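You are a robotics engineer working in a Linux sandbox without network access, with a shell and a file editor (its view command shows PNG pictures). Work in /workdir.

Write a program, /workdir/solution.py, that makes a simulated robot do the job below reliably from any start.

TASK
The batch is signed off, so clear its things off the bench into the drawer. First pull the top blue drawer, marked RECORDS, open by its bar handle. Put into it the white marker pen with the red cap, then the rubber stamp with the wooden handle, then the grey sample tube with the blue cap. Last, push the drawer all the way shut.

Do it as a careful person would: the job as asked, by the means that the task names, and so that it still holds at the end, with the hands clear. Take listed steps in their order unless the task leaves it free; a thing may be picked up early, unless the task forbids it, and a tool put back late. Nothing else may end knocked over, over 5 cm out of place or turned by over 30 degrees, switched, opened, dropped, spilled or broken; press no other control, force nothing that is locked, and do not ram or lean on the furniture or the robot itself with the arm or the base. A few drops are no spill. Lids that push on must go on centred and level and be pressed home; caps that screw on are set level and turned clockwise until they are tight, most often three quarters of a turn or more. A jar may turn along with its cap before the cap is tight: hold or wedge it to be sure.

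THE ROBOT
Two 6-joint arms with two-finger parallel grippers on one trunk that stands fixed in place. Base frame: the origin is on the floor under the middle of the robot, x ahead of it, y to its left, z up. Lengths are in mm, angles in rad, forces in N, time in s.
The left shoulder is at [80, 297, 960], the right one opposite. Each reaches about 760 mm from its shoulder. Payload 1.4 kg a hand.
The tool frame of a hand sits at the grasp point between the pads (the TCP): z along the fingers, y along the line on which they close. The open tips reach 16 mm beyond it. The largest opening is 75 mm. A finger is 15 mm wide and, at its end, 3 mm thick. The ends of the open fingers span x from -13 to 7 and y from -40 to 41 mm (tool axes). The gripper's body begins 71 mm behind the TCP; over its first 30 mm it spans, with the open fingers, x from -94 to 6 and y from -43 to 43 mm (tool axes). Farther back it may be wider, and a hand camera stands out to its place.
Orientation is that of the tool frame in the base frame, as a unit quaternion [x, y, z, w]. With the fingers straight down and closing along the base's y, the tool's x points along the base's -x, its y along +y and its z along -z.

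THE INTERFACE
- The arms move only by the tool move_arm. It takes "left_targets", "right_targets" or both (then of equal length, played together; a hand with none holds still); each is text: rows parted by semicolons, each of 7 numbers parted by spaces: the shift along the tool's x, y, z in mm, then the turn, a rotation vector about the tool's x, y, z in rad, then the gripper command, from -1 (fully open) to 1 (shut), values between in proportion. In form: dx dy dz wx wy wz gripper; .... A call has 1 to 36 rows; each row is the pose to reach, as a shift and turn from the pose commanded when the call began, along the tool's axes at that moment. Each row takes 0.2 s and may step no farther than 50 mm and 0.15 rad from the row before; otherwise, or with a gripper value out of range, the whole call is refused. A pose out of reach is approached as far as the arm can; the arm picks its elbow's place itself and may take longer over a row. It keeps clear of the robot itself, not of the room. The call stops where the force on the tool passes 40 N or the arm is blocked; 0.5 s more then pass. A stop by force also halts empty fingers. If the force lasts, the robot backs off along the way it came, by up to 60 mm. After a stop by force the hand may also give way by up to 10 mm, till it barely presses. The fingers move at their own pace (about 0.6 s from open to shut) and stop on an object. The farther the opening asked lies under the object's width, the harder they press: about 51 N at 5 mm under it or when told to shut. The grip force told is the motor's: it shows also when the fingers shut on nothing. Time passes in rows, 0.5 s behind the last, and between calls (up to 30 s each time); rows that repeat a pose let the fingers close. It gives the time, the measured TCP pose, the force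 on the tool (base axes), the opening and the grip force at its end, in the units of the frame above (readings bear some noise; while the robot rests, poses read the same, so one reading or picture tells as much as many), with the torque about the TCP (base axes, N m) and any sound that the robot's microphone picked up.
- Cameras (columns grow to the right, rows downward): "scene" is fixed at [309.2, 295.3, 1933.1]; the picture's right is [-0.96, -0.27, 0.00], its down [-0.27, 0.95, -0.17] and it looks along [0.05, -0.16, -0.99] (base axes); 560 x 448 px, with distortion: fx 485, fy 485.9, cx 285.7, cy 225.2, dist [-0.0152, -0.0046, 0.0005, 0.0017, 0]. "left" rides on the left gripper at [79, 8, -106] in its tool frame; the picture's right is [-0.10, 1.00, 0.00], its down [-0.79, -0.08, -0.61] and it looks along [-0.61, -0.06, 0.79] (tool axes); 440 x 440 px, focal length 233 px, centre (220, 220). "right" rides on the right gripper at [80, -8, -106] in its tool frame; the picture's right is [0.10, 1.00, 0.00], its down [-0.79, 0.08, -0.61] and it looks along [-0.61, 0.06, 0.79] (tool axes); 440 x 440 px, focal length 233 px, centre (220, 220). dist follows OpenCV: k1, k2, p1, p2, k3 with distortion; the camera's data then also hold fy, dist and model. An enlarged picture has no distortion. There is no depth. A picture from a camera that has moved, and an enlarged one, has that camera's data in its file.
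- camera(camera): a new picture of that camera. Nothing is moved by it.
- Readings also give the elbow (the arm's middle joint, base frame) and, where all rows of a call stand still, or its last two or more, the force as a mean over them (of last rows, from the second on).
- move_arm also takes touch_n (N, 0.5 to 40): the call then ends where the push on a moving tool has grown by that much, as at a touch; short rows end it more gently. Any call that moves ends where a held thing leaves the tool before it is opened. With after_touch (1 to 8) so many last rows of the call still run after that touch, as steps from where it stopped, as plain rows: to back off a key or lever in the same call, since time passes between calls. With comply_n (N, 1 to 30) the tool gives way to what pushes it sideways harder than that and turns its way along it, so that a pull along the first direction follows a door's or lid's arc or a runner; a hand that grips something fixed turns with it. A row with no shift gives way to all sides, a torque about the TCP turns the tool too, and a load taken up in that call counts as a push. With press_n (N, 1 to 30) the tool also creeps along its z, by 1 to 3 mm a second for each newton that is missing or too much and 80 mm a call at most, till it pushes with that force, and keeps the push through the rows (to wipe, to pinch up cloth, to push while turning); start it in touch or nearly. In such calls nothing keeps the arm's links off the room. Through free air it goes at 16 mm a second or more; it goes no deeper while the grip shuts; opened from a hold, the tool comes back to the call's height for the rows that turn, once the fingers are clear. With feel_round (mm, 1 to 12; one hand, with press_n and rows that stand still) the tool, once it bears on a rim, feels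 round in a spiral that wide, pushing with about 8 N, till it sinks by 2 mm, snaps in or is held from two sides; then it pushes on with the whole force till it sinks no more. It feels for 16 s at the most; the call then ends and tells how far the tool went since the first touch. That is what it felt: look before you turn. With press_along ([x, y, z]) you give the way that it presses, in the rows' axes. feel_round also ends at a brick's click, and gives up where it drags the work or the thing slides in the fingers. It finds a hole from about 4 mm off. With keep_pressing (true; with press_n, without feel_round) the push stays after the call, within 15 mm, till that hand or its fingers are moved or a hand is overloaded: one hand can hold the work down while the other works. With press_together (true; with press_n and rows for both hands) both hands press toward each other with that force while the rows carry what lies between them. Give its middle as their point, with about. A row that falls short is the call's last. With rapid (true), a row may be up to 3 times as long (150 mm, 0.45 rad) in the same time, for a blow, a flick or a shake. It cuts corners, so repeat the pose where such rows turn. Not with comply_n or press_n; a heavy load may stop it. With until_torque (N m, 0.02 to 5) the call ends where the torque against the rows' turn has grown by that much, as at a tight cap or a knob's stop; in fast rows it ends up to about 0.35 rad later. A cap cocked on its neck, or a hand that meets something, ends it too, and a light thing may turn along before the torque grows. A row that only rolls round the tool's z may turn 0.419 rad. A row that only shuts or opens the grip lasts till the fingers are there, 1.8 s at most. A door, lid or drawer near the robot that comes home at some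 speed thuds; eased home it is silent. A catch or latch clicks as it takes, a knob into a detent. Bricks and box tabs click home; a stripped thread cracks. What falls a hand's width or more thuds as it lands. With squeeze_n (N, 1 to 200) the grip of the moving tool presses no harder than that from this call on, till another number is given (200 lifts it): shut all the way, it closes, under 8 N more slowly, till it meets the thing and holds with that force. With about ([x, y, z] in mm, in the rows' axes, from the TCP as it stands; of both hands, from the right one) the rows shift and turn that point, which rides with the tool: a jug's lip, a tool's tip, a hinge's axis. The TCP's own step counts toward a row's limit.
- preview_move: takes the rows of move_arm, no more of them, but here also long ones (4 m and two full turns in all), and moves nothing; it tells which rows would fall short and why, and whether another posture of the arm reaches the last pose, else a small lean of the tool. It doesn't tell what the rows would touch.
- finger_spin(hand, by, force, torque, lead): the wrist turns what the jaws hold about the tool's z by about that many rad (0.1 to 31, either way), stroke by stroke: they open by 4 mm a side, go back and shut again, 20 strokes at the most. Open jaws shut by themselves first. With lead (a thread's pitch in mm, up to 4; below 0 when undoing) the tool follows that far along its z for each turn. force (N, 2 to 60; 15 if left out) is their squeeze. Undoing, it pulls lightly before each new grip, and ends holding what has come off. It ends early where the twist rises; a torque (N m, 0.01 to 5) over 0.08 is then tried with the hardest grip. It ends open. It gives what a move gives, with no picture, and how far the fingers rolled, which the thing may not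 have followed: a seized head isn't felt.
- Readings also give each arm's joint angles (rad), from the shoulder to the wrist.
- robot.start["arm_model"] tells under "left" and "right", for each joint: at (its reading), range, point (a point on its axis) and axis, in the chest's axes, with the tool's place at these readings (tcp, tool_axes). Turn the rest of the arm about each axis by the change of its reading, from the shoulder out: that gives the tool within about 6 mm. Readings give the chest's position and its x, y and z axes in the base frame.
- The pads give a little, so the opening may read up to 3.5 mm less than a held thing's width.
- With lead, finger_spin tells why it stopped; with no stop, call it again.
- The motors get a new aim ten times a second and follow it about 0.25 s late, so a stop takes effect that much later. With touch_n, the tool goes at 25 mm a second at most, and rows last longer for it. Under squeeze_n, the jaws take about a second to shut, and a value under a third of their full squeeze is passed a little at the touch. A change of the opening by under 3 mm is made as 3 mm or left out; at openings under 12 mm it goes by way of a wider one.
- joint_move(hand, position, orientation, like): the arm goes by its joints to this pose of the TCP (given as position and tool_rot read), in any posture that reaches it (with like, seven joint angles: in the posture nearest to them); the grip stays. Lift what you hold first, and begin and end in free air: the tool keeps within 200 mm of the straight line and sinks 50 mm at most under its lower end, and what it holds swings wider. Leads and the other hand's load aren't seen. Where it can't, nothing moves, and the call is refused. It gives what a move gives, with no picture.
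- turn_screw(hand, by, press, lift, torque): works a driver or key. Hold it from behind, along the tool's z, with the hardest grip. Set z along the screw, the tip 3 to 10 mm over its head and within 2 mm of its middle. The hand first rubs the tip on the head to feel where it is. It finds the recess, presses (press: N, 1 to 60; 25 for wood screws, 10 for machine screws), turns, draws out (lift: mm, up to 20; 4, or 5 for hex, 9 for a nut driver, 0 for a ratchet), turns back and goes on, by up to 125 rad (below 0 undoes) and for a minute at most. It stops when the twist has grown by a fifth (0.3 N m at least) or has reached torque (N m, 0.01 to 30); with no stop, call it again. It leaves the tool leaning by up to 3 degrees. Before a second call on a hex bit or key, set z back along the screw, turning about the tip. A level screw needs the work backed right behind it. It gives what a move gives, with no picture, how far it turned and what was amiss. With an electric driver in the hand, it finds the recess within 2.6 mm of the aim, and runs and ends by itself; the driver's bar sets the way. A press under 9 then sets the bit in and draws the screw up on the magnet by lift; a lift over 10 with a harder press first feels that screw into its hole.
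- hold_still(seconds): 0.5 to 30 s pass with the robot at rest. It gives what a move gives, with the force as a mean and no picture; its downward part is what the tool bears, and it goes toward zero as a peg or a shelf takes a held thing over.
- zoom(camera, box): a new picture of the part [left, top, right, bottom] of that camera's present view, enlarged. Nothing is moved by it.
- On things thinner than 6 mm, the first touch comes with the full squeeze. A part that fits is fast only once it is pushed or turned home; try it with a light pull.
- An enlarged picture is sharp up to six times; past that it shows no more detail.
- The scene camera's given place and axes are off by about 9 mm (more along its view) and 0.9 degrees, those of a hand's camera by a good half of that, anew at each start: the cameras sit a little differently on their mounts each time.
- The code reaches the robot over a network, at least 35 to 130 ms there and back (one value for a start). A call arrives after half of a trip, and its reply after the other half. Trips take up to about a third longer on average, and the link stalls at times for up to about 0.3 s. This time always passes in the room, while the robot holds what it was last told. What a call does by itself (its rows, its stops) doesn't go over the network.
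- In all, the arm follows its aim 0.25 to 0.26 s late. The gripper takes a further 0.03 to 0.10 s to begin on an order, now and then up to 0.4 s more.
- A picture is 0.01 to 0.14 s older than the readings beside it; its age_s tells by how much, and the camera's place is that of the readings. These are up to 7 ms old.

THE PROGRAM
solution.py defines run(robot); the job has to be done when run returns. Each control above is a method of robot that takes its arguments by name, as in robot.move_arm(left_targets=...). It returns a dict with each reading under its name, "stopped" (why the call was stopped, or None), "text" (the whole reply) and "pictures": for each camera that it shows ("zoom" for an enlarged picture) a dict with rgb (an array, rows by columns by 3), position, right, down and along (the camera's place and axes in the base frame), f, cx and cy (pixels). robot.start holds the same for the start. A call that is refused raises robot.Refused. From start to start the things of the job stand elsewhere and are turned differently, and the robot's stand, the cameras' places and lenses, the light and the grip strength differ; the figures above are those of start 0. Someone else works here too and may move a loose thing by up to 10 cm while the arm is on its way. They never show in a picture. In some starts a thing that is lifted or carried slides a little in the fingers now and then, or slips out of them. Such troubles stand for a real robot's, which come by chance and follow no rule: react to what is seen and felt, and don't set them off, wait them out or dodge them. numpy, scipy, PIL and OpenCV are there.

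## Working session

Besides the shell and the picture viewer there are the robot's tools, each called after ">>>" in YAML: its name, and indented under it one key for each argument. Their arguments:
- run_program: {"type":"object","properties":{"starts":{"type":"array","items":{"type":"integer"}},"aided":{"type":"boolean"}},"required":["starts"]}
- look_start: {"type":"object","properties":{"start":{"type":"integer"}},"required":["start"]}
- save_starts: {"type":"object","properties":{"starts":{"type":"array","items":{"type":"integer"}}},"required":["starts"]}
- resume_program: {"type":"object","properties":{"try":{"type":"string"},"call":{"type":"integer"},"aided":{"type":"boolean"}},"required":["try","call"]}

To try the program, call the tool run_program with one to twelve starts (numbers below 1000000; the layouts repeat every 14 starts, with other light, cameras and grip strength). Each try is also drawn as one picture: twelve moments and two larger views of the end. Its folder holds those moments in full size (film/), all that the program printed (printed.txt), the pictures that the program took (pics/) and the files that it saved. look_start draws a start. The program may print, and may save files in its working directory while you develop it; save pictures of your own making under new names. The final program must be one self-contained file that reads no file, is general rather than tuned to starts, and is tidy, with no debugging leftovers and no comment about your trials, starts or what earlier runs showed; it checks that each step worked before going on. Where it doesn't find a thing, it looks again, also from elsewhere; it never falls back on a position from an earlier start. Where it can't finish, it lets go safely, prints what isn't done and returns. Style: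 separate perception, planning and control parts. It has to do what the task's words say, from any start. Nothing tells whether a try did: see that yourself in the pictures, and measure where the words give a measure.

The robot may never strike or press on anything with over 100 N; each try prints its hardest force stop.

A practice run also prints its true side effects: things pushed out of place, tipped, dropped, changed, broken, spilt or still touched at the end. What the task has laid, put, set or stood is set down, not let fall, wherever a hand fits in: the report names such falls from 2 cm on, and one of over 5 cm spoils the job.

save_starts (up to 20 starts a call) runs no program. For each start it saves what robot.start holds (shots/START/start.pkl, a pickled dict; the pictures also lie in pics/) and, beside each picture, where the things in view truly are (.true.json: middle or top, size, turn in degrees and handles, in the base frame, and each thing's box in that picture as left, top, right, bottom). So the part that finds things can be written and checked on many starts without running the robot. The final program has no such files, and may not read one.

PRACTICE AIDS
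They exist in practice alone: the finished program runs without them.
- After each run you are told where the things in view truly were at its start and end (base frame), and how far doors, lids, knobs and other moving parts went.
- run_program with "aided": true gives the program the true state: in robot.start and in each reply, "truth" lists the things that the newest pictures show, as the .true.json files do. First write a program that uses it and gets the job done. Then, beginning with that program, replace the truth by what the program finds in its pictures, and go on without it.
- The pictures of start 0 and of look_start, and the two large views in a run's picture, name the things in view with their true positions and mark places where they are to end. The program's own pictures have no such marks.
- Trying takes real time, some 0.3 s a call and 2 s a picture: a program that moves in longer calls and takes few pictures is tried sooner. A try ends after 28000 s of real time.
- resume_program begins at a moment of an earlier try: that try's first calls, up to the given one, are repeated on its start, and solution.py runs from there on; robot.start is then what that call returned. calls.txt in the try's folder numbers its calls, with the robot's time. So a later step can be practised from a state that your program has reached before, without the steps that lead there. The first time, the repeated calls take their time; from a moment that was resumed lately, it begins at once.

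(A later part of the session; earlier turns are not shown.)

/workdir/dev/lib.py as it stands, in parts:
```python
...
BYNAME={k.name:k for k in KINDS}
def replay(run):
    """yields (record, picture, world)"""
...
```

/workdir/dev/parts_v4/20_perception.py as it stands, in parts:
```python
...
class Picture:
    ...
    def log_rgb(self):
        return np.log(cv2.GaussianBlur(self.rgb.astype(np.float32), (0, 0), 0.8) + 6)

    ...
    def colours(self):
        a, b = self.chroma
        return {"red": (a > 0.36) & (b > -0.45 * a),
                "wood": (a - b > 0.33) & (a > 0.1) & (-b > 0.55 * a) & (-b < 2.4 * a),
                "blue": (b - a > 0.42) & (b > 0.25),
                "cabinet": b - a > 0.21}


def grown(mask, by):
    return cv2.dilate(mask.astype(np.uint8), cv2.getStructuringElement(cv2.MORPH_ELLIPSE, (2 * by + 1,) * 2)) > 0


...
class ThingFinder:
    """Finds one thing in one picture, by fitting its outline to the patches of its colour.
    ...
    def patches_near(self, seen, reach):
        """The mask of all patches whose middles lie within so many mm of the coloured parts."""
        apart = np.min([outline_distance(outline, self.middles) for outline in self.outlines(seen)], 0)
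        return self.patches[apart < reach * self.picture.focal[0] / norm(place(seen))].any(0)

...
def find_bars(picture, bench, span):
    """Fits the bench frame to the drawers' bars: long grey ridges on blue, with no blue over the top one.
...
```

```bash
cd /workdir; cat dev/debug.py; cat dev/short.sh; cat dev/brief.py; ls runs | tail -30
```

```text
# ---- DEV HOOKS
import time as _time, traceback as _tb, pickle as _pk
np.set_printoptions(precision=1, suppress=True, linewidth=170)
_LOG = []; _IMS = []; _REC = []; _J = {}
def _log(*a): _LOG.append(' '.join(str(x) for x in a))
def _fmt(a):
    if isinstance(a, Hand): return a.side
    if isinstance(a, Kind): return a.name
    if isinstance(a, Grasp):
        return 'G(%s s%.1f gap%.0f tilt%s)' % (a.kind.name, a.score, a.gap, round(np.degrees(np.arccos(np.clip(-a.tool[2, 2], -1, 1)))))
    if isinstance(a, np.ndarray): return str(place(a).round()) if a.shape == (4, 4) else 'arr'
    if isinstance(a, tuple): return '(' + ','.join(map(_fmt, a)) + ')'
    if callable(a): return getattr(a, '__name__', 'f')
    if isinstance(a, float): return '%.1f' % a
    return str(a)[:30]
_D = [0]
def _wrap(cls, name, after=None):
    f = getattr(cls, name)
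    def g(self, *a, **k):
        i = len(_LOG); _LOG.append(''); _D[0] += 1; t0 = _time.process_time(); r = 'EXC'
        try:
            r = f(self, *a, **k); return r
        finally:
            _D[0] -= 1
            _LOG[i] = '%s%s(%s)->%s %s [%.1fs]' % (' ' * _D[0], name, ','.join(map(_fmt, a)), _fmt(r), after(self, *a) if after else '', _time.process_time() - t0)
    setattr(cls, name, g)
def _lag(h, *a): return 'lag%s gap%.1f F%.0f t%.0f' % (h.lag, h.gap, h.force, h.reading['time_s'])
for _n in 'park look_from_above look look_over search survey find_drawer sight_bar come_to_bar grip_bar regain_bar open_drawer shut_drawer choose_move line_up take set_down sight follow_up align_drawer move_once stow let_go'.split(): _wrap(Job, _n)
_wrap(Job, 'go', lambda j, h, *a: '%s ' % place(h.tool).round() + _lag(h))
for _n in ('slide_drawer', 'push_home'): _wrap(Job, _n, lambda j, h, *a: 'opening %.1f ' % j.opening_at(h.tool) + _lag(h))
_wrap(Job, 'plan_pull', lambda j, *a: '%s %s %s' % (j.pull.openings[-1], j.pull.tools[0, :3, 2], j.pull.tools[-1, :3, 2]) if j.pull else '')
for _n in ('glide', 'settle', 'shut'): _wrap(Hand, _n, _lag)
_wrap(Hand, 'touch_down', lambda h, *a: 'at %s ' % place(h.tool).round() + _lag(h))
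_relax = Hand.relax
def _relax2(self):
    r = self.reading; _relax(self)
    if self.reading is r or norm(self.lag) > 4: _log(' ' * _D[0] + 'STOP relax', self.reading is r, self.lag)
Hand.relax = _relax2
_send = Hand.send
def _send2(self, *a, **k):
    r = _send(self, *a, **k)
    if not r: _log(' ' * _D[0] + 'STOP', self.reading['stopped'], [(x, self.reading[x]) for x in self.reading if 'reach' in x], self.reading[self.side + '_ft_force'], place(self.tool), 'q', self.posture.round(2).tolist(), self.reading[self.side + '_joint angles'][2], 'to', a[0][-1].round(2).tolist())
    snd = [l for l in self.reading['text'].split('\n') if 'sound' in l.lower() or 'heard' in l.lower()]
    if snd: _log(' ' * _D[0] + 'SOUND', snd)
    return r
Hand.send = _send2
def _show(P):
    if not _IMS or _IMS[-1][0] is not P:
        im = P.rgb.copy(); im[grown(P.free, 1) & ~P.free] = (200, 200, 0); cv2.putText(im, str(len(_IMS)), (5, 22), 0, .7, (255, 255, 0), 2); _IMS.append((P, im))
    return _IMS[-1][1]
def _snap(P, **more):
    _show(P); w = _J['job'].world; c = getattr(P.camera, '__self__', None)
    cam = dict(pose=P.pose) if c is None else dict(side=c.arm.side, posture=c.posture.copy(), errors=c.arm.errors.copy(), root=c.root.copy(), mount=c.arm.mount.copy(), given=c.fingertips.given,
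                                                 gap=next(h.gap for h in _J['job'].hands if h.arm is c.arm))
    _REC.append(dict(n=len(_IMS) - 1, focal=P.focal, centre=P.centre, cam=cam, bench=w.bench, opening=w.opening, found=w.drawer_found, handled=[k.name for k in w.handled],
                     things={k.name: v for k, v in w.things.items()}, anchors={k.name: v for k, v in w.anchors.items()}, **more))
_find = ThingFinder.find
def _find2(self):
    f = _find(self); P = self.picture; im = _show(P); _snap(P, what=self.kind.name, result=f and f.pose)
    if f:
        seen = inv(P.camera(f.errors)) @ f.pose
        for px in self.outlines(seen): cv2.polylines(im, [(cv2.convexHull(px.astype(np.float32)) * 16).astype(np.int32)], True, (0, 255, 0), 1, cv2.LINE_AA, 4)
        _log(' ' * _D[0] + '#%d %s %s h%.0f%s c%.0f e%.1f%s' % (len(_IMS) - 1, self.kind.name, middle_of(self.kind, f.pose).round(), heading_of(f.pose) / DEG, '' if stands(f.pose) or self.kind is MARKER else ' LYING', f.cost, f.errors @ f.errors, '' if f.anchored or not P.doubts else ' NEW'))
    return f
ThingFinder.find = _find2
_bars = find_bars
def find_bars(P, bench, span):
    f = _bars(P, bench, span); im = _show(P); _snap(P, what='bars', frame=bench, span=span, result=f and f.pose)
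    if f:
        for z in BAR_HEIGHTS:
            pts = apply(inv(P.camera(f.errors)) @ f.pose, np.linspace((0, -107, z), (0, 107, z), 12))
            for u in P.pixels(pts[pts[:, 2] > 10]): cv2.circle(im, tuple(int(v) for v in u), 2, (0, 255, 0), -1)
    _log(' ' * _D[0] + '#%d bars' % (len(_IMS) - 1), f and '%s c%.0f e%.1f' % (place(f.pose), f.cost, f.errors @ f.errors))
    return f
_fe = find_front_end
def find_front_end(P, w):
    r = _fe(P, w); _show(P); _snap(P, what='front', result=r); _log(' ' * _D[0] + '#%d front end' % (len(_IMS) - 1), r); return r
_learn = HandCamera.learn
def _learn2(self, fit):
    a = self.arm.tool(self.posture); _learn(self, fit); d = inv(a) @ self.arm.tool(self.posture)
    _LOG[-1] += ' jump%s' % place(d)
HandCamera.learn = _learn2
_init = Job.__init__
def _init2(self, robot): _J['job'] = self; _init(self, robot)
Job.__init__ = _init2
_run = run
def run(robot):
    try: _run(robot)
    except Exception: _log(_tb.format_exc()); print(_tb.format_exc()[-600:])
    for h in _J['job'].hands: _log(h.side, 'errors', h.arm.errors[:6] / DEG, h.arm.errors[6:], 'mount', place(h.arm.mount) - place(h.camera.fingertips.given))
    _pk.dump((_REC, [cv2.imencode('.png', P.rgb)[1] for P, _ in _IMS]), open('rec.pkl', 'wb'))
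    open('log.txt', 'w').write('\n'.join(_LOG) + '\n')
    ims = [cv2.resize(im[:320] if P.doubts else im, (330, 240) if P.doubts else (240, 240), interpolation=cv2.INTER_AREA) for P, im in _IMS]
    for k in range(0, len(ims), 36):
        W = np.zeros((240 * ((len(ims[k:k + 36]) + 5) // 6), 330 * 6, 3), np.uint8)
        for i, im in enumerate(ims[k:k + 36]): W[i // 6 * 240:i // 6 * 240 + 240, i % 6 * 330:i % 6 * 330 + im.shape[1]] = im
        cv2.imwrite('views%d.png' % (k // 36), ((W[..., ::-1] / 255.) ** .8 * 255).astype(np.uint8))
#!/bin/bash
# dev/short.sh RUN [from-regex] : condensed log
grep -vE '^\s+(glide|settle|go|park|look_over|look\(|look_from|follow_up|sight|come_to|plan_pull|move_once)' /workdir/runs/$1/log.txt | sed -E 's/ \[[0-9.]+s\]$//; s/plan_landing_//g; s/marker pen/M/g; s/rubber stamp/S/g; s/sample tube/T/g; s/left,//; s/->G\(.*\)/->ok/; s/ +/ /g' | awk "/${2:-.}/{p=1} p" | cut -c1-120
"""one or two lines per run: take / set-down heights, sightings in the drawer, anomalies"""
import re,sys,glob,os
import numpy as np
for d in sorted(sum((glob.glob('/workdir/runs/%s*'%a) for a in sys.argv[1:]),[])):
    if not os.path.exists(d+'/log.txt'): continue
    L=open(d+'/log.txt').read().split('\n'); out=[]; v=lambda s:np.array(s.split(),float)
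    ctx=None
    for i,l in enumerate(L):
        t=l.strip()
        if t.startswith('take('): ctx='take'; m=re.search(r'G\((\w)\w+ (\w)\w+ s(\S+) gap\d+ tilt(\d+)\)\)->(\w+)',t); out.append('| %s s%s t%s%s'%({'mp':'M','rs':'S','st':'T'}[m[1]+m[2]],m[3],m[4],'' if m[5]=='True' else ' TAKE-'+m[5]))
        elif t.startswith('set_down('): ctx='set'; m=re.search(r'(in_drawer|on_bench)\)->(\w+)',t); out.append(('' if m[1]=='in_drawer' else 'BENCH')+('' if m[2]=='True' else ' SET-'+m[2]))
        elif t.startswith('touch_down('):
            m=re.search(r'->(\w+) at \[([^\]]*)\] lag\[([^\]]*)\]',t); lag=v(m[3]); out.append('%s%+.0f%s'%('d' if ctx=='take' else 'L',lag[2]+(12 if ctx=='take' else 20),'' if m[1]=='True' else '!NOTOUCH'))
        elif t.startswith('shut(25'): out.append('g'+re.search(r'gap(\S+)',t)[1])
        elif t.startswith('#') and ctx=='set' and re.search(r' (6[6-9]\d|7\d\d)\.\]',t): out.append('seen'+('-LYING' if 'LYING' in t else '')); ctx=None
        elif t.startswith('push_home'): out.append('| home '+re.search(r'->(\w+) opening (\S+)',t).expand(r'\1 \2'))
        elif t.startswith('STOP'): out.append('<'+re.sub(r'stopped in row \d+ \(\w+ hand\): ','',t[5:])[:28]+'>')
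        elif t.startswith('SOUND'): out.append('<'+t[15:-2]+'>')
        elif re.match(r'(line_up|sight|go|grip_bar|slide_drawer|sight_bar|come_to_bar)\(.*->(False|None|EXC)',t): out.append('<no %s>'%t.split('(')[0])
        elif t.startswith('search('): out.append('<search>')
        elif t.startswith('choose_move') and '->(None' in t: out.append('<nomove>')
        elif 'front end' in t: out.append('fe'+t.split()[-1])
        elif 'Traceback' in t: out.append('TRACEBACK')
        elif t.startswith('#') and ' NEW' in t: out.append('<new>')
    print(os.path.basename(d)[4:].replace('start',''),'L%d'%(int(d.split('start')[1])%14),' '.join(filter(None,out))[:900], '' if 'are in the drawer' in open(d+'/printed.txt').read() else 'FAILED')
015_start17
015_start21
015_start23
015_start24
015_start25
015_start27
016_start23
016_start25
016_start27
016_start37
016_start38
016_start39
017_start39
018_start39
019_start23
019_start25
019_start37
019_start39
020_start42
020_start43
020_start44
020_start45
020_start46
020_start47
020_start48
020_start49
020_start50
020_start52
020_start54
020_start55
```

```bash
cd /workdir; python3 dev/brief.py 020; ls runs/020*48* 
```

```text
42 L0 fe14.0 | M s8.6 t0 d+6 g16.0 L+8 seen | S s8.3 t28 g29.6 L-2 seen | T s7.4 t49 g31.6 L+5 seen | home True -2.7 
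43 L1 fe-30.0 <no line_up> <new> | M s8.5 t10 d-2 g16.2 L+4 seen | S s8.5 t21 g29.6 L+2 seen | T s8.6 t14 g30.7 L-3 seen | home True -10.7 <thud> 
44 L2 feNone | M s8.6 t0 d+4 g16.0 L+4 seen | S s8.3 t28 g30.0 L-4 seen | T s8.5 t21 g31.2 L+2 seen | home True -3.2 <thud> 
45 L3 fe2.0 | M s8.6 t0 d+5 g16.2 L+6 seen | S s7.2 t35 g29.9 L-3 seen | T s8.5 t21 g30.6 L-3 seen | home True -5.2 
46 L4 fe10.0 | M s8.6 t0 d+6 g16.0 L+6 seen <no line_up> | S s7.6 t28 g30.0 L+10 seen | T s8.6 t14 g30.8 L-1 seen | home True -0.4 <thud> 
47 L5 fe4.0 | M s7.8 t21 d-1 g15.8 L+1 seen | S s7.4 t49 g30.3 L+5 seen | T s8.3 t28 g30.9 L+1 seen | home True -0.1 
48 L6 <no sight_bar> <no sight_bar> <no sight_bar> <no sight_bar> fe-28.0 | M s8.2 t0 d-2 g17.0 L-5 seen | S s8.3 t28 g30.2 L-6 seen | T s7.3 t14 g31.3 L-4 seen | home True -2.1 
49 L7 fe-12.0 | M s8.5 t0 d-2 g16.0 L-1 seen | S s8.3 t28 g29.2 L+2 seen | T s8.6 t14 g30.8 L-1 seen | home True -6.3 
50 L8 fe-50.0 | M s8.6 t0 d-3 g16.0 L-5 seen | S s8.6 t7 g29.7 L-4 seen | T s8.6 t14 g30.5 L-4 seen | home True -2.3 <thud> 
52 L10 fe-32.0 | T s8.3 t28 g30.8 BENCH L-7 | M s4.0 t37 d+9 g17.0 L+3 seen | S s8.3 t28 g30.4 L-3 seen | T s8.3 t28 g30.8 L-8 seen | home True -2.6 <thud> 
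54 L12 fe-20.0 | M s7.8 t21 d+8 g15.7 L+3 seen | S s8.5 t21 g30.4 L+1 seen | T s8.5 t21 g30.7 L-8 seen | home True -2.1 <thud> 
55 L13 fe2.0 | M s8.1 t12 d+6 g15.8 L-1 seen | S s8.6 t7 g29.4 L-6 seen | T s8.6 t14 g30.7 L-1 seen | home True -7.0 
calls.txt
film
film.png
log.txt
pics
printed.txt
rec.pkl
solution.py
views0.png
```

```bash
cd /workdir; head -70 runs/020_start48/log.txt | cut -c1-170
```

```text
survey()->None  [1.9s]
 look_from_above((marker pen,rubber stamp,sample tube))->None  [0.8s]
  #1 marker pen [215. 568. 859.] h-164 c7 e0.0
  #2 rubber stamp [411. 634. 875.] h-154 c10 e0.0
  #3 sample tube [317. 620. 898.] h4 c4 e0.0
find_drawer()->None  [0.5s]
 go(left,arr)->True [505. 340. 993.] lag[-2.7 -0.3 -3.6] gap75.0 F2 t9 [0.1s]
 #4 bars [630.6 489.2   0. ] c4 e0.8 jump[14.9 15.8  0.9]
open_drawer()->None  [4.6s]
 plan_pull([<<run_path>.Hand object at 0x)->left 340.0 [ 0.8 -0.5 -0.3] [ 0.7 -0.6 -0.3] [0.2s]
 park(right)->None  [0.1s]
  go(right,arr)->True [ 326. -302. 1000.] lag[-3.8 -2.   0.4] gap75.0 F5 t12 [0.0s]
 come_to_bar(left,0,[150, 125, 100, 75])->True  [0.0s]
  go(left,arr)->True [498. 372. 783.] lag[ 1.  -0.6  1. ] gap75.0 F4 t18 [0.0s]
 sight_bar(left)->True  [0.3s]
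  #5 bars [629.4 489.3   0. ] c13 e3.3 jump[-15.1   3.3  -8.9]
 plan_pull([<<run_path>.Hand object at 0x)->left 340.0 [ 0.7 -0.6 -0.2] [ 0.7 -0.6 -0.2] [0.1s]
 come_to_bar(left,0,[70, 55.0])->True  [0.0s]
  go(left,arr)->True [534. 441. 760.] lag[ 2.  -1.5  1.6] gap75.0 F6 t20 [0.0s]
 sight_bar(left)->False  [0.3s]
  #6 bars None
 come_to_bar(left,0,[150, 125, 100, 75])->True  [0.0s]
  go(left,arr)->True [478. 385. 778.] lag[-3.3  0.3 -0.3] gap75.0 F4 t22 [0.0s]
 sight_bar(left)->False  [0.2s]
  #7 bars None
 find_drawer()->None  [1.4s]
  go(left,arr)->True [415. 308. 764.] lag[-2.4  1.1  1.2] gap75.0 F5 t25 [0.0s]
  #8 bars None
  go(left,arr)->True [545. 295. 792.] lag[1.4 2.1 2. ] gap75.0 F3 t28 [0.0s]
  #9 bars None
  go(left,arr)->True [384. 345. 797.] lag[-6.4  0.8 -0.1] gap75.0 F4 t31 [0.0s]
  #10 bars [616.2 490.6   0. ] c16 e2.1 jump[-1.4  1.5 -3.9]
 come_to_bar(left,0,[150, 125, 100, 75])->True  [0.0s]
  go(left,arr)->True [466. 388. 782.] lag[0.5 1.1 3.9] gap75.0 F4 t33 [0.0s]
 sight_bar(left)->False  [0.2s]
  #11 bars None
 find_drawer()->None  [0.4s]
  go(left,arr)->True [468. 336. 832.] lag[-3.6  1.3 -1.8] gap75.0 F3 t35 [0.0s]
  #12 bars [624.2 489.8   0. ] c11 e0.9 jump[ 2.9 -1.3  2.6]
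 come_to_bar(left,0,[150, 125, 100, 75])->True  [0.0s]
  go(left,arr)->True [476. 385. 779.] lag[ 2.4 -0.5  1.2] gap75.0 F3 t38 [0.0s]
 sight_bar(left)->True  [0.3s]
  #13 bars [623.5 489.8   0. ] c28 e2.1 jump[-3.3  3.3 -2.3]
 plan_pull([<<run_path>.Hand object at 0x)->left 340.0 [ 0.9 -0.4 -0.3] [ 0.8 -0.5 -0.4] [0.2s]
 come_to_bar(left,0,[70, 55.0])->True  [0.0s]
  go(left,arr)->True [544. 433. 765.] lag[3.2 0.4 3. ] gap75.0 F5 t40 [0.0s]
 sight_bar(left)->True  [0.3s]
  #14 bars [627.5 489.9   0. ] c20 e2.6 jump[ 7.9 -5.8 -1.1]
 grip_bar(left,0)->True  [0.2s]
  glide([559. 469. 749.])->True lag[4.9 0.6 3.7] gap46.0 F6 t44 [0.0s]
  settle()->None lag[2.  0.7 1. ] gap46.0 F4 t47 [0.0s]
  sight_bar(left)->False  [0.1s]
   #15 bars None
  glide([570. 493. 741.])->True lag[ 1.1 -0.1  0.8] gap46.0 F6 t49 [0.0s]
  settle()->None lag[ 1.1 -0.1  0.8] gap46.0 F6 t49 [0.0s]
  shut(40)->None lag[2.2 0.4 2. ] gap12.0 F5 t51 [0.0s]
 slide_drawer(left,340.0,20.0)->True opening 320.7 lag[ 8.6 19.2  8.3] gap12.0 F12 t58 [0.0s]
 slide_drawer(left,359.3,7.0)->True opening 341.5 lag[10.6 17.7  9.1] gap12.0 F11 t60 [0.0s]
 glide([552. 112. 771.])->False lag[1.2 3.5 1.3] gap46.0 F3 t62 [0.0s]
 park(left)->None  [0.2s]
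  go(left,arr)->True [ 110.   38. 1050.] lag[ 2.8  3.7 -0.5] gap75.0 F4 t70 [0.1s]
 align_drawer()->None  [0.0s]
  #16 front end -28.0
stow(marker pen)->None  [3.2s]
 look_from_above([Kind(name='marker pen', colou)->None  [0.4s]
  #17 marker pen [215. 568. 859.] h-164 c11 e0.0
  #18 rubber stamp [411. 634. 875.] h-154 c10 e0.0
  #19 sample tube [316. 620. 898.] h3 c3 e0.0
 move_once(marker pen)->None  [2.8s]
  park(right)->None  [0.0s]
```

View /workdir/runs/020_start48/views0.png

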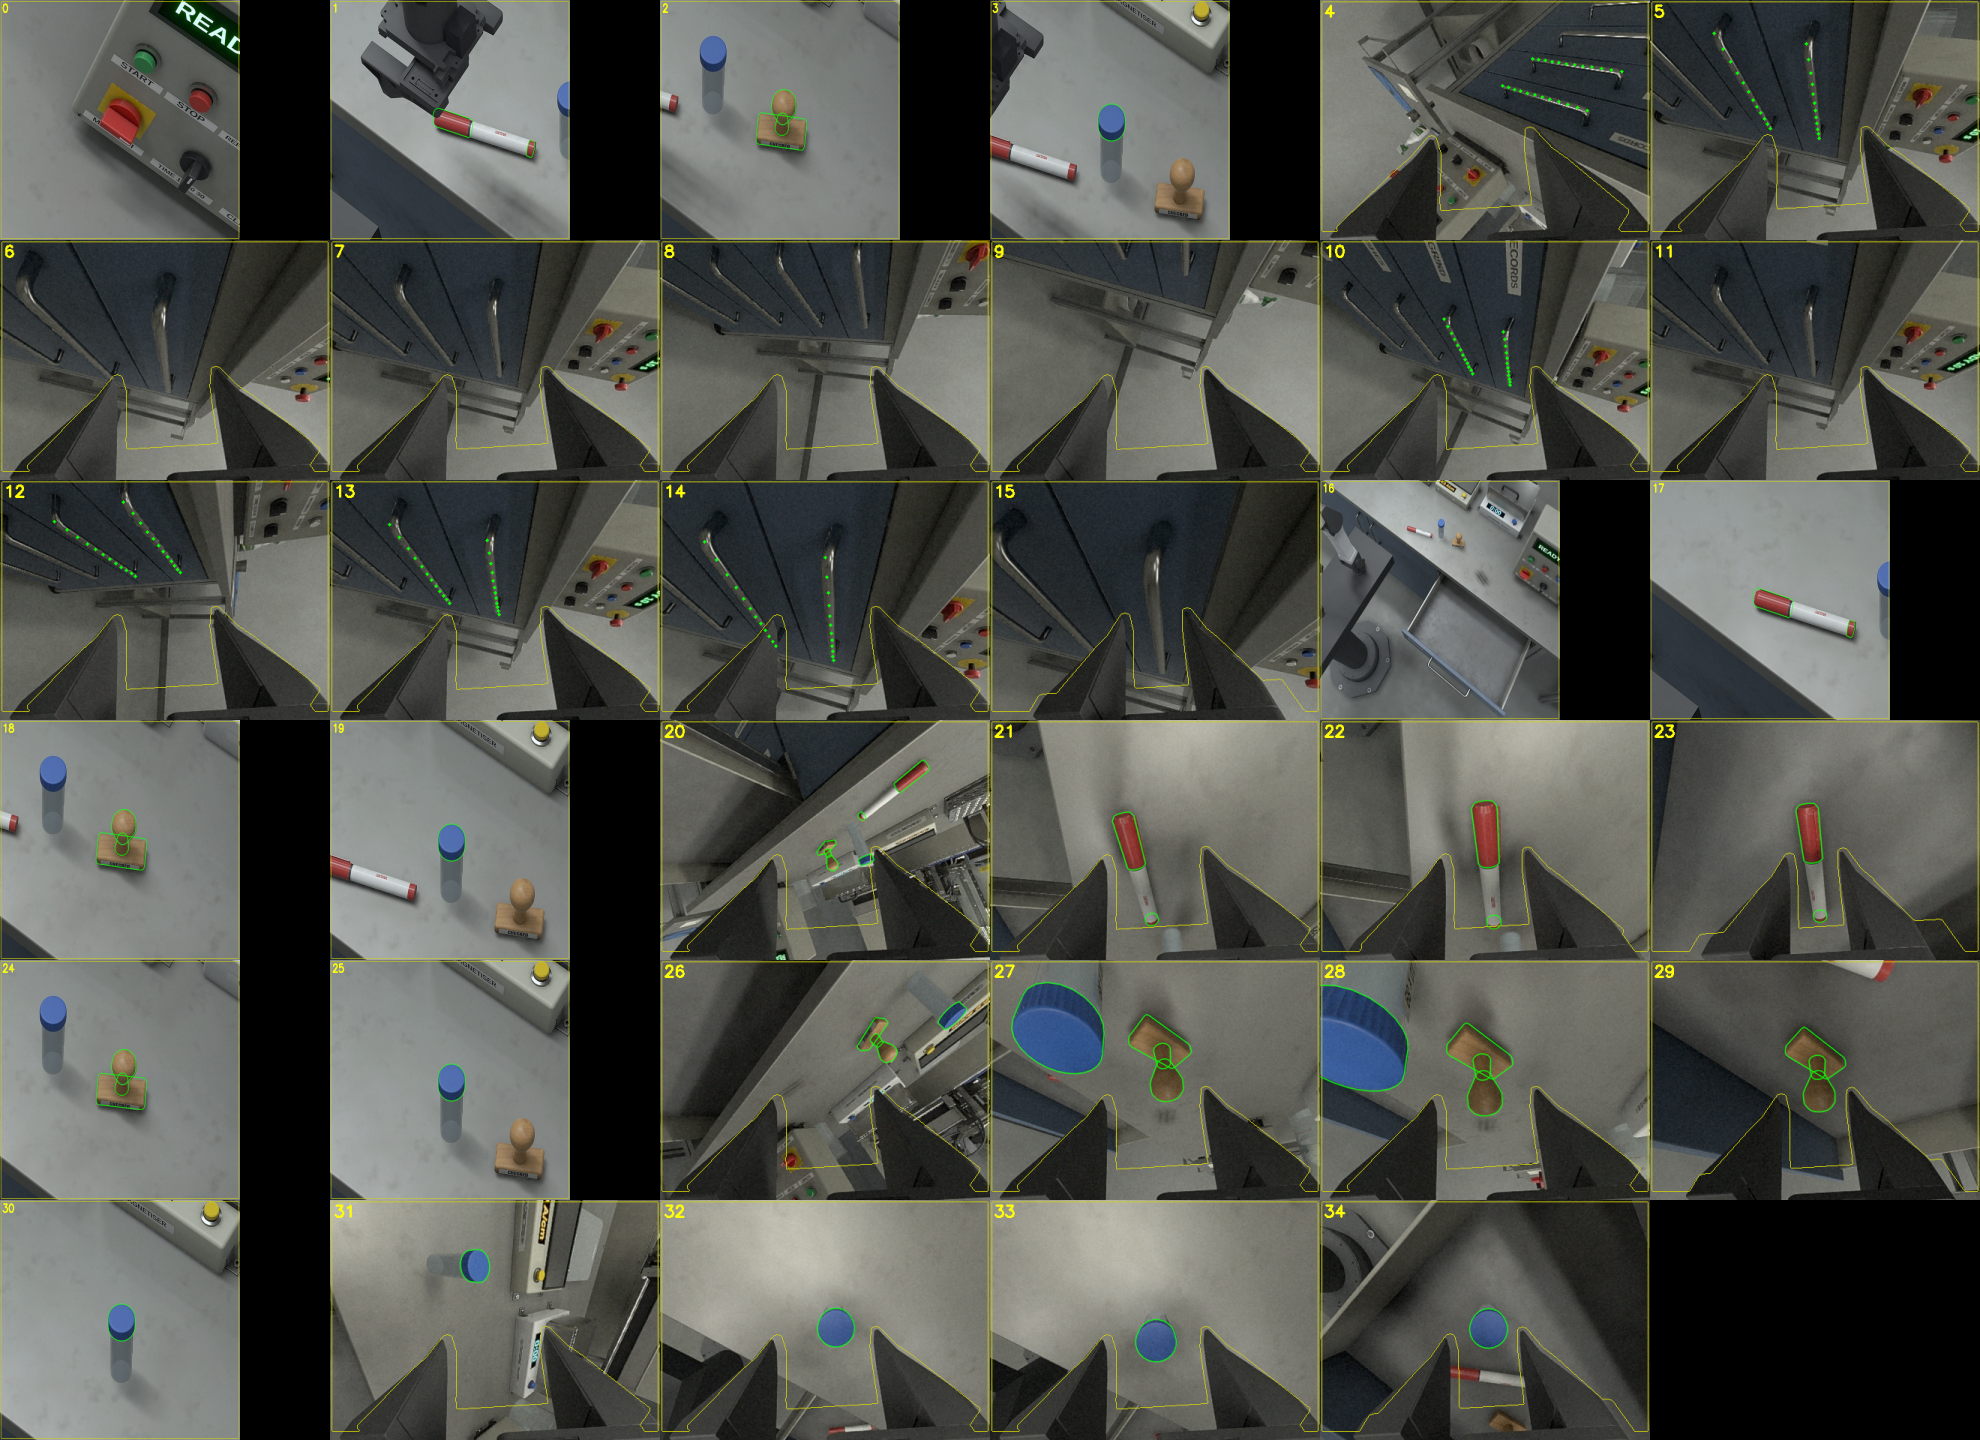

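```bash
cd /workdir; cat dev/reg.py; cat dev/mask.py; cat dev/lib.py
```

```text
exec(open('/workdir/dev/lib.py').read())
# reg.py [-f] runprefix... : all unhandled kinds on all recorded pictures, against the layout's true places
args=sys.argv[1:]; forget='-f' in args; args=[a for a in args if a!='-f']
tot=dict(hit=0,miss=0,false=0,part=0); Q=[]; t0=time.time(); bad=[]
for run in sorted(sum((glob.glob('/workdir/runs/%s*'%a) for a in args),[])):
    s=int(run.split('start')[1]); L=layout(s); done=set(); off=None
    recs=list(replay(run))
    for r,P,w in recs[::-1]:
        if w.drawer_found: off=w.bench@inv(L.bench); break
    for r,P,w in recs:
        ds=[place(w.things[k])-place(L.things[k]) for k in w.things if k in L.things]
        if len(ds)>1: off=shift(*np.mean(ds,0)[:2]); break
    for r,P,w in recs:
        if r['what']=='front': continue
        if r['what']=='bars':
            if not forget:
                f=find_bars(P,r['frame'],r['span'])
                if f is None: print(run[14:],r['n'],'bars missed, span',r['span'])
            continue
        k=BYNAME[r['what']]
        if k not in L.things or (r['n'],k) in done: continue
        done.add((r['n'],k))
        truth=off@L.things[k]
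        if k in w.handled: 
            if r['result'] is None: continue
            truth=r['result']
        if forget: w.forget(k)
        F=ThingFinder(P,w,k); seen=inv(P.pose)@truth
        whole=sum(cv2.contourArea(cv2.convexHull(o.astype(np.float32))) for o in F.outlines(seen))
        vis=sum((P.fill([o])&F.free).sum() for o in F.outlines(seen))/max(whole,1) if place(seen)[2]>30 else 0
        f=F.find(); name='%s:%d:%s'%(run[14:],r['n'],k.name.split()[-1] if k is not MARKER else 'marker')
        if f and same_place(k,f.pose,truth,35): tot['hit']+=1; Q.append((F.overlap(inv(P.camera(f.errors))@f.pose,0),f.cost,f.errors@f.errors))
        elif f: tot['false']+=1; print(name,'FALSE',middle_of(k,f.pose),middle_of(k,truth),'vis%.2f c%.0f e%.0f'%(vis,f.cost,f.errors@f.errors))
        elif vis>0.8: tot['miss']+=1; print(name,'miss vis%.2f'%vis)
        else: tot['part']+=1
print(tot,'%.0fs'%(time.time()-t0)); print('overlap,cost,e pct 1 10 50 90 99\n',np.percentile(Q,[1,10,50,90,99],axis=0).T)
exec(open('/workdir/dev/lib.py').read())
# mask.py run:n:what ...
ims=[]
forget='-f' in sys.argv
for a in [a for a in sys.argv[1:] if a!='-f']:
    run,n,what=a.split(':')
    for r,P,w in replay(glob.glob('/workdir/runs/'+run)[0]):
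        if r['n']==int(n) and what in r['what']:
            if what=='bars': m=P.colours['cabinet']; box=(0,0,440,330); print(a,find_bars(P,r['frame'],r['span']) is not None)
            else:
                k=BYNAME[r['what']]; known=w.things.get(k)
                if forget: w.forget(k)
                F=ThingFinder(P,w,k); m=P.colours[k.colour]
                res=sorted([F.refine(g,18,.4) for p in zip(F.patches[:5],F.middles) for g in F.guesses(*p)],key=lambda r:-r[1])[:3]
                if F.known is not None: res=[F.refine(F.known,28,0)]+res
                print(a,[(f and (middle_of(k,f.pose).round().tolist(),round(f.cost),round(f.errors@f.errors)),round(float(q),2)) for f,q in res])
                c=P.project(middle_of(k,known)[None])[0] if known is not None else (F.likely_pixels() or [np.array([220,160])])[0]
                x,y=np.clip(c-100,0,np.array(P.rgb.shape[1::-1])-200).astype(int); box=(x,y,x+200,y+200)
            im=P.rgb.copy(); im2=(P.rgb*0.6).astype(np.uint8); im2[m]=(0,160,0); outline_free(im2,P)
            if what!='bars':
                for f,q in res[:2]:
                    if f: draw(im2,replace(P,camera=lambda e,c=P.camera(f.errors):c,doubts=0),k,f.pose,(255,0,255))
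            for i in (im2,): ims.append(cv2.resize(i[box[1]:box[3],box[0]:box[2]],(330,330)))
            break
while len(ims)%4: ims.append(ims[0]*0)
W=np.vstack([np.hstack(ims[i:i+4]) for i in range(0,len(ims),4)]); cv2.imwrite('/workdir/v/t.png',((W[...,::-1]/255.)**.8*255).astype(np.uint8))
import glob,pickle,json,time,sys
for _f in sorted(glob.glob('/workdir/dev/parts/[1-5]*.py')): exec(compile(open(_f).read(),_f,'exec'))
sys.path.insert(0,'/workdir/dev'); from show import grid
np.set_printoptions(precision=2,suppress=True,linewidth=170)
def load(s):
    d=pickle.load(open(f'/workdir/shots/{s}/start.pkl','rb'));T={}
    for c in ('left','right','scene'):
        for t in json.load(open(f'/workdir/shots/{s}/pics/000_{c}.true.json'))['things']: T[t['name']]=t
    return d,T
NAMES={MARKER:'marker pen',STAMP:'rubber stamp',TUBE:'short tool tube'}
def true_pose(kind,t): return shift(*t['centre'][:2],850)@turn(Z,t['yaw']*DEG)@kind.rests[0]
def true_bench(t): return shift(*t['handles'][0][:2])@turn(Z,np.arctan2(-t['axis'][1],-t['axis'][0]))
def layout(s):
    T={}
    for k in (s%14,s%14+14): T.update(load(k)[1])
    w=World(); w.bench=true_bench(T['top right drawer']); w.drawer_found=True
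    for k,n in NAMES.items():
        if n in T: w.things[k]=true_pose(k,T[n])
    return w
def tool_of(r,h):
    p=shift(*r[h+'_position']); p[:3,:3]=Rotation.from_quat(r[h+'_tool_rot']).as_matrix(); return p
def cam_of(pic):
    p=shift(*pic['position']); p[:3,:3]=np.c_[pic['right'],pic['down'],pic['along']]; return p
def q_of(r,h): return np.array(r[h+'_joint angles'])[[0,1,3,4,5,6]]
def draw(im,P,kind,pose,c=(0,255,0)):
    for part in kind.parts: cv2.polylines(im,[(cv2.convexHull(P.project(apply(pose,part)).astype(np.float32))*16).astype(np.int32)],True,c,1,cv2.LINE_AA,4)
def outline_free(im,P): im[grown(P.free,1)&~P.free]=(255,255,0)
BYNAME={k.name:k for k in KINDS}
def replay(run):
    """yields (record, picture, world)"""
    R,I=pickle.load(open(run+'/rec.pkl','rb'))
    for r in R:
        rgb=cv2.imdecode(I[r['n']],1); c=r['cam']
        if 'pose' in c: P=Picture(rgb,r['focal'],r['centre'],lambda e,p=c['pose']:p)
        else:
            arm=ArmModel(c['side'],c['given']); hc=HandCamera(arm); arm.mount=c['mount']; arm.errors=c['errors']; hc.root=c['root']; hc.posture=c['posture']
            P=Picture(rgb,r['focal'],r['centre'],hc.pose,9); P=replace(P,covered=hidden_by_hand(P,arm.mount,c['gap']))
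        w=World(); w.bench=r['bench']; w.opening=r['opening']; w.drawer_found=r['found']; w.handled={BYNAME[n] for n in r['handled']}
        w.things={BYNAME[n]:v for n,v in r['things'].items()}; w.anchors={BYNAME[n]:v for n,v in r['anchors'].items()}
        yield r,P,w
```

```bash
cd /workdir; python3 dev/mask.py 020_start48:5:bars 020_start48:6:bars 020_start48:7:bars 020_start48:8:bars 020_start48:11:bars 020_start48:13:bars 020_start48:14:bars 020_start48:15:bars
```

```text
020_start48:5:bars True
020_start48:6:bars False
020_start48:7:bars False
020_start48:8:bars False
020_start48:11:bars False
020_start48:13:bars True
020_start48:14:bars True
020_start48:15:bars False
```

View /workdir/v/t.png

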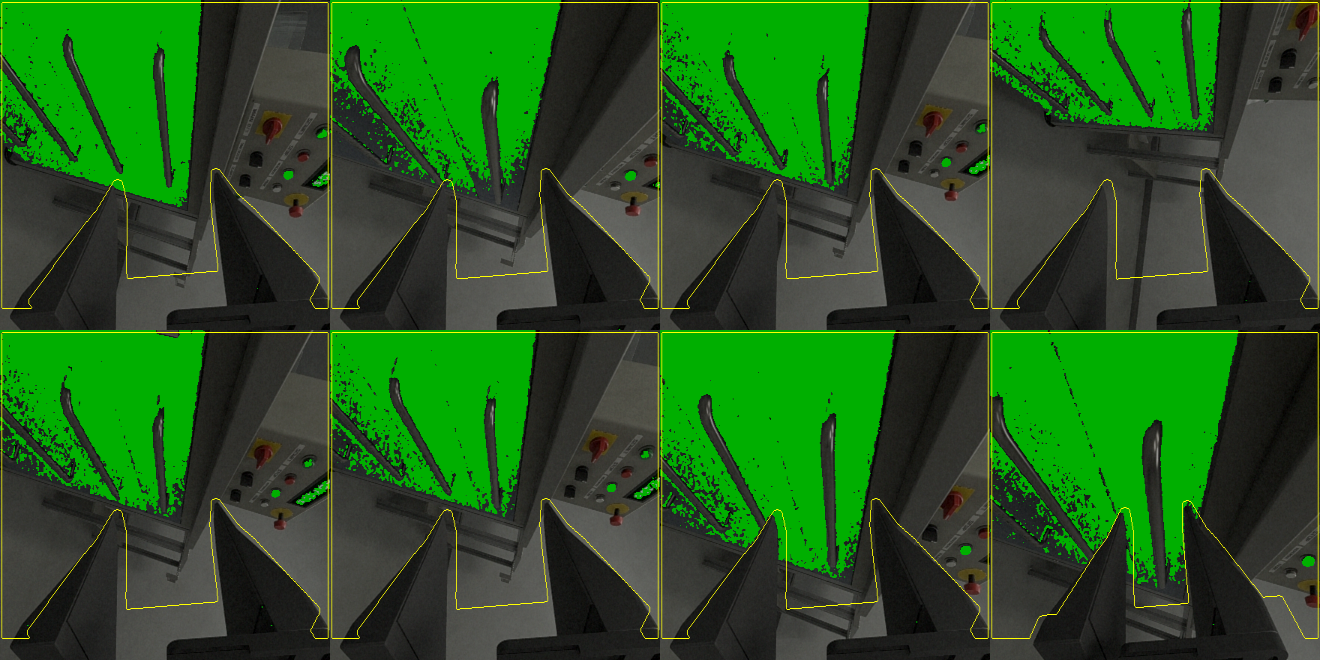

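```bash
cd /workdir; cat > dev/tb.py <<'EOF'
exec(open('/workdir/dev/lib.py').read())
recs=[]
for run in sorted(glob.glob('/workdir/runs/*')):
    if not glob.glob(run+'/rec.pkl'): continue
    try:
        for r,P,w in replay(run):
            if r['what']=='bars': recs.append((run[14:],r,P))
    except Exception as e: print(run,e)
print(len(recs))
def m0(P):
    a,b=P.chroma; return b-a>0.21
def mk(th,s):
    def f(P):
        a,b=P.chroma; return cv2.GaussianBlur(b-a,(0,0),s)>th if s else b-a>th
    return f
def ad(k,lo,s,win):
    def f(P):
        a,b=P.chroma; d=b-a
        level=cv2.dilate(cv2.blur(d,(7,7)),np.ones((win,win),np.uint8))
        return (cv2.GaussianBlur(d,(0,0),s) if s else d)>np.clip(k*level,lo,0.3)
    return f
cands=dict(old=m0,t17=mk(.17,0),t17s=mk(.17,.8),t14s=mk(.14,.8),a50=ad(.5,.12,.8,25),a45=ad(.45,.11,.8,31),a55=ad(.55,.13,0,25))
for name,f in cands.items():
    if len(sys.argv)>1 and name not in sys.argv: continue
    miss=[];cost=[];err=[]
    for run,r,P in recs:
        P.colours['cabinet']=f(P)
        fit=find_bars(P,r['frame'],r['span'])
        if fit is None: miss.append('%s:%d'%(run.replace('start',''),r['n']))
        else: cost.append(fit.cost); err.append(fit.errors@fit.errors)
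    print(name,len(miss),miss,np.percentile(cost,[50,90,99]),np.percentile(err,[50,90,99]),flush=True)
EOF
python3 dev/tb.py
```

```text
122
old 6 ['020_48:6', '020_48:7', '020_48:8', '020_48:9', '020_48:11', '020_48:15'] [ 3.62  6.16 19.61] [0.8  2.49 4.15]
t17 3 ['020_48:6', '020_48:9', '020_48:15'] [ 3.    6.19 16.51] [0.75 2.36 4.07]
t17s 2 ['020_48:6', '020_48:9'] [ 2.68  6.06 17.35] [0.77 2.25 3.97]
t14s 1 ['020_48:9'] [ 2.53  5.46 21.39] [0.76 2.36 4.07]
a50 1 ['020_48:9'] [ 3.    6.08 16.59] [0.76 2.44 4.07]
a45 1 ['020_48:9'] [ 2.71  6.01 18.24] [0.76 2.44 3.96]
a55 1 ['020_48:9'] [ 3.48  7.29 16.58] [0.79 2.51 4.08]
```

```bash
cd /workdir; cat > dev/tc.py <<'EOF'
exec(open('/workdir/dev/lib.py').read())
for run in sorted(glob.glob('/workdir/runs/0[12][5690]*')):
    if not glob.glob(run+'/rec.pkl'): continue
    out=[];st={}
    for r,P,w in replay(run):
        a,b=P.chroma
        if r['what']=='bars':
            d=cv2.blur(b-a,(7,7)); m=(d>0.12)&P.free
            raw=P.log_rgb[...,2]-P.log_rgb[...,0]
            out.append((np.percentile(d[m],10),np.median(d[m]),np.median((raw-(b-a))),np.std((b-a-d)[m]),np.median(P.rgb[m][:,1])))
        elif r['what'] in BYNAME and r['result'] is not None and P.doubts:
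            k=BYNAME[r['what']]; F=ThingFinder(P,w,k); m=F.patches_near(inv(P.pose)@r['result'],20)
            m=~grown(~m,1)
            if m.sum()>30: st.setdefault(k.colour,[]).append((np.median(a[m]),np.median(b[m])))
    print(run[14:],np.median(out,0),{k:np.median(v,0).round(2).tolist() for k,v in sorted(st.items())})
EOF
python3 dev/tc.py
```

```text
015_start17 [ 0.26  0.33 -0.14  0.02 50.5 ] {'blue': [-0.49000000953674316, 0.6499999761581421], 'red': [1.0399999618530273, -0.019999999552965164], 'wood': [0.25999999046325684, -0.3499999940395355]}
015_start21 [ 0.19  0.3  -0.1   0.03 38.  ] {'blue': [-0.4300000071525574, 0.6499999761581421], 'red': [0.9599999785423279, -0.03999999910593033], 'wood': [0.2800000011920929, -0.3700000047683716]}
015_start23 [ 0.24  0.33 -0.12  0.02 45.  ] {'blue': [-0.4399999976158142, 0.6299999952316284], 'wood': [0.2800000011920929, -0.3700000047683716]}
015_start24 [ 0.25  0.33 -0.16  0.02 32.5 ] {'blue': [-0.4399999976158142, 0.6399999856948853], 'red': [0.9100000262260437, -0.019999999552965164], 'wood': [0.28999999165534973, -0.4000000059604645]}
015_start25 [ 0.25  0.35 -0.09  0.02 40.5 ] {'blue': [-0.5099999904632568, 0.6700000166893005], 'red': [0.8999999761581421, -0.009999999776482582], 'wood': [0.27000001072883606, -0.3700000047683716]}
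015_start27 [ 0.22  0.31 -0.11  0.02 41.5 ] {'blue': [-0.3400000035762787, 0.5699999928474426], 'red': [1.0199999809265137, -0.019999999552965164], 'wood': [0.27000001072883606, -0.3799999952316284]}
016_start23 [ 0.24  0.33 -0.11  0.02 42.  ] {'blue': [-0.4300000071525574, 0.6200000047683716], 'red': [0.9100000262260437, -0.009999999776482582], 'wood': [0.27000001072883606, -0.3700000047683716]}
016_start25 [ 0.25  0.35 -0.09  0.02 37.5 ] {'red': [0.8600000143051147, -0.009999999776482582]}
016_start27 [ 0.22  0.31 -0.11  0.02 42.5 ] {'blue': [-0.5099999904632568, 0.6600000262260437], 'red': [0.9700000286102295, -0.009999999776482582], 'wood': [0.27000001072883606, -0.3700000047683716]}
016_start37 [ 0.19  0.29 -0.12  0.02 37.  ] {'blue': [-0.44999998807907104, 0.6499999761581421], 'red': [0.9599999785423279, -0.019999999552965164], 'wood': [0.27000001072883606, -0.3799999952316284]}
016_start38 [ 0.25  0.34 -0.06  0.02 41.  ] {'blue': [-0.4300000071525574, 0.6200000047683716], 'red': [0.949999988079071, -0.019999999552965164], 'wood': [0.27000001072883606, -0.3799999952316284]}
016_start39 [ 0.27  0.36 -0.14  0.03 32.  ] {'red': [0.8799999952316284, -0.009999999776482582], 'wood': [0.2800000011920929, -0.3799999952316284]}
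019_start23 [ 0.24  0.33 -0.12  0.02 44.  ] {'blue': [-0.41999998688697815, 0.6100000143051147], 'red': [0.9100000262260437, -0.019999999552965164], 'wood': [0.27000001072883606, -0.36000001430511475]}
019_start25 [ 0.25  0.35 -0.09  0.02 39.5 ] {'blue': [-0.4300000071525574, 0.6299999952316284], 'red': [0.8500000238418579, -0.019999999552965164], 'wood': [0.2800000011920929, -0.3799999952316284]}
019_start37 [ 0.19  0.29 -0.12  0.02 36.  ] {'blue': [-0.4000000059604645, 0.6200000047683716], 'red': [0.9700000286102295, -0.029999999329447746], 'wood': [0.2800000011920929, -0.3799999952316284]}
019_start39 [ 0.27  0.36 -0.14  0.03 31.  ] {'blue': [-0.46000000834465027, 0.6499999761581421], 'red': [0.9200000166893005, -0.019999999552965164], 'wood': [0.2800000011920929, -0.38999998569488525]}
020_start42 [ 0.27  0.34 -0.07  0.03 39.  ] {'blue': [-0.4099999964237213, 0.6200000047683716], 'red': [1.0, -0.019999999552965164], 'wood': [0.2800000011920929, -0.3799999952316284]}
020_start43 [ 0.27  0.34 -0.08  0.03 39.5 ] {'blue': [-0.46000000834465027, 0.6399999856948853], 'red': [0.9800000190734863, -0.019999999552965164], 'wood': [0.27000001072883606, -0.3700000047683716]}
020_start44 [ 0.23  0.31 -0.08  0.02 39.5 ] {'blue': [-0.4399999976158142, 0.6299999952316284], 'red': [0.9900000095367432, -0.009999999776482582], 'wood': [0.27000001072883606, -0.3799999952316284]}
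020_start45 [ 0.25  0.34 -0.05  0.02 49.  ] {'blue': [-0.4399999976158142, 0.6200000047683716], 'red': [0.9399999976158142, -0.009999999776482582], 'wood': [0.27000001072883606, -0.36000001430511475]}
020_start46 [ 0.27  0.34 -0.06  0.02 42.5 ] {'blue': [-0.5, 0.6600000262260437], 'red': [0.9800000190734863, -0.019999999552965164], 'wood': [0.28999999165534973, -0.38999998569488525]}
020_start47 [ 0.27  0.35 -0.09  0.03 44.5 ] {'blue': [-0.4699999988079071, 0.6600000262260437], 'red': [0.9200000166893005, -0.019999999552965164], 'wood': [0.27000001072883606, -0.3799999952316284]}
020_start48 [ 0.2   0.3  -0.06  0.03 31.  ] {'blue': [-0.4300000071525574, 0.6299999952316284], 'red': [1.0299999713897705, -0.019999999552965164], 'wood': [0.27000001072883606, -0.3700000047683716]}
020_start49 [ 0.2   0.3  -0.1   0.02 46.  ] {'blue': [-0.47999998927116394, 0.6600000262260437], 'red': [0.9399999976158142, -0.019999999552965164], 'wood': [0.27000001072883606, -0.3700000047683716]}
020_start50 [ 0.24  0.31 -0.12  0.02 36.  ] {'blue': [-0.46000000834465027, 0.6399999856948853], 'red': [0.9300000071525574, -0.029999999329447746], 'wood': [0.27000001072883606, -0.3799999952316284]}
020_start52 [ 0.27  0.36 -0.03  0.03 36.5 ] {'blue': [-0.4300000071525574, 0.6200000047683716], 'red': [0.9599999785423279, -0.019999999552965164], 'wood': [0.2800000011920929, -0.3799999952316284]}
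020_start54 [ 0.24  0.34 -0.07  0.03 35.  ] {'blue': [-0.4399999976158142, 0.6299999952316284], 'red': [1.0, -0.019999999552965164], 'wood': [0.2800000011920929, -0.4000000059604645]}
020_start55 [ 0.23  0.31 -0.03  0.02 44.5 ] {'blue': [-0.5199999809265137, 0.6600000262260437], 'red': [0.9900000095367432, -0.019999999552965164], 'wood': [0.27000001072883606, -0.3799999952316284]}
```

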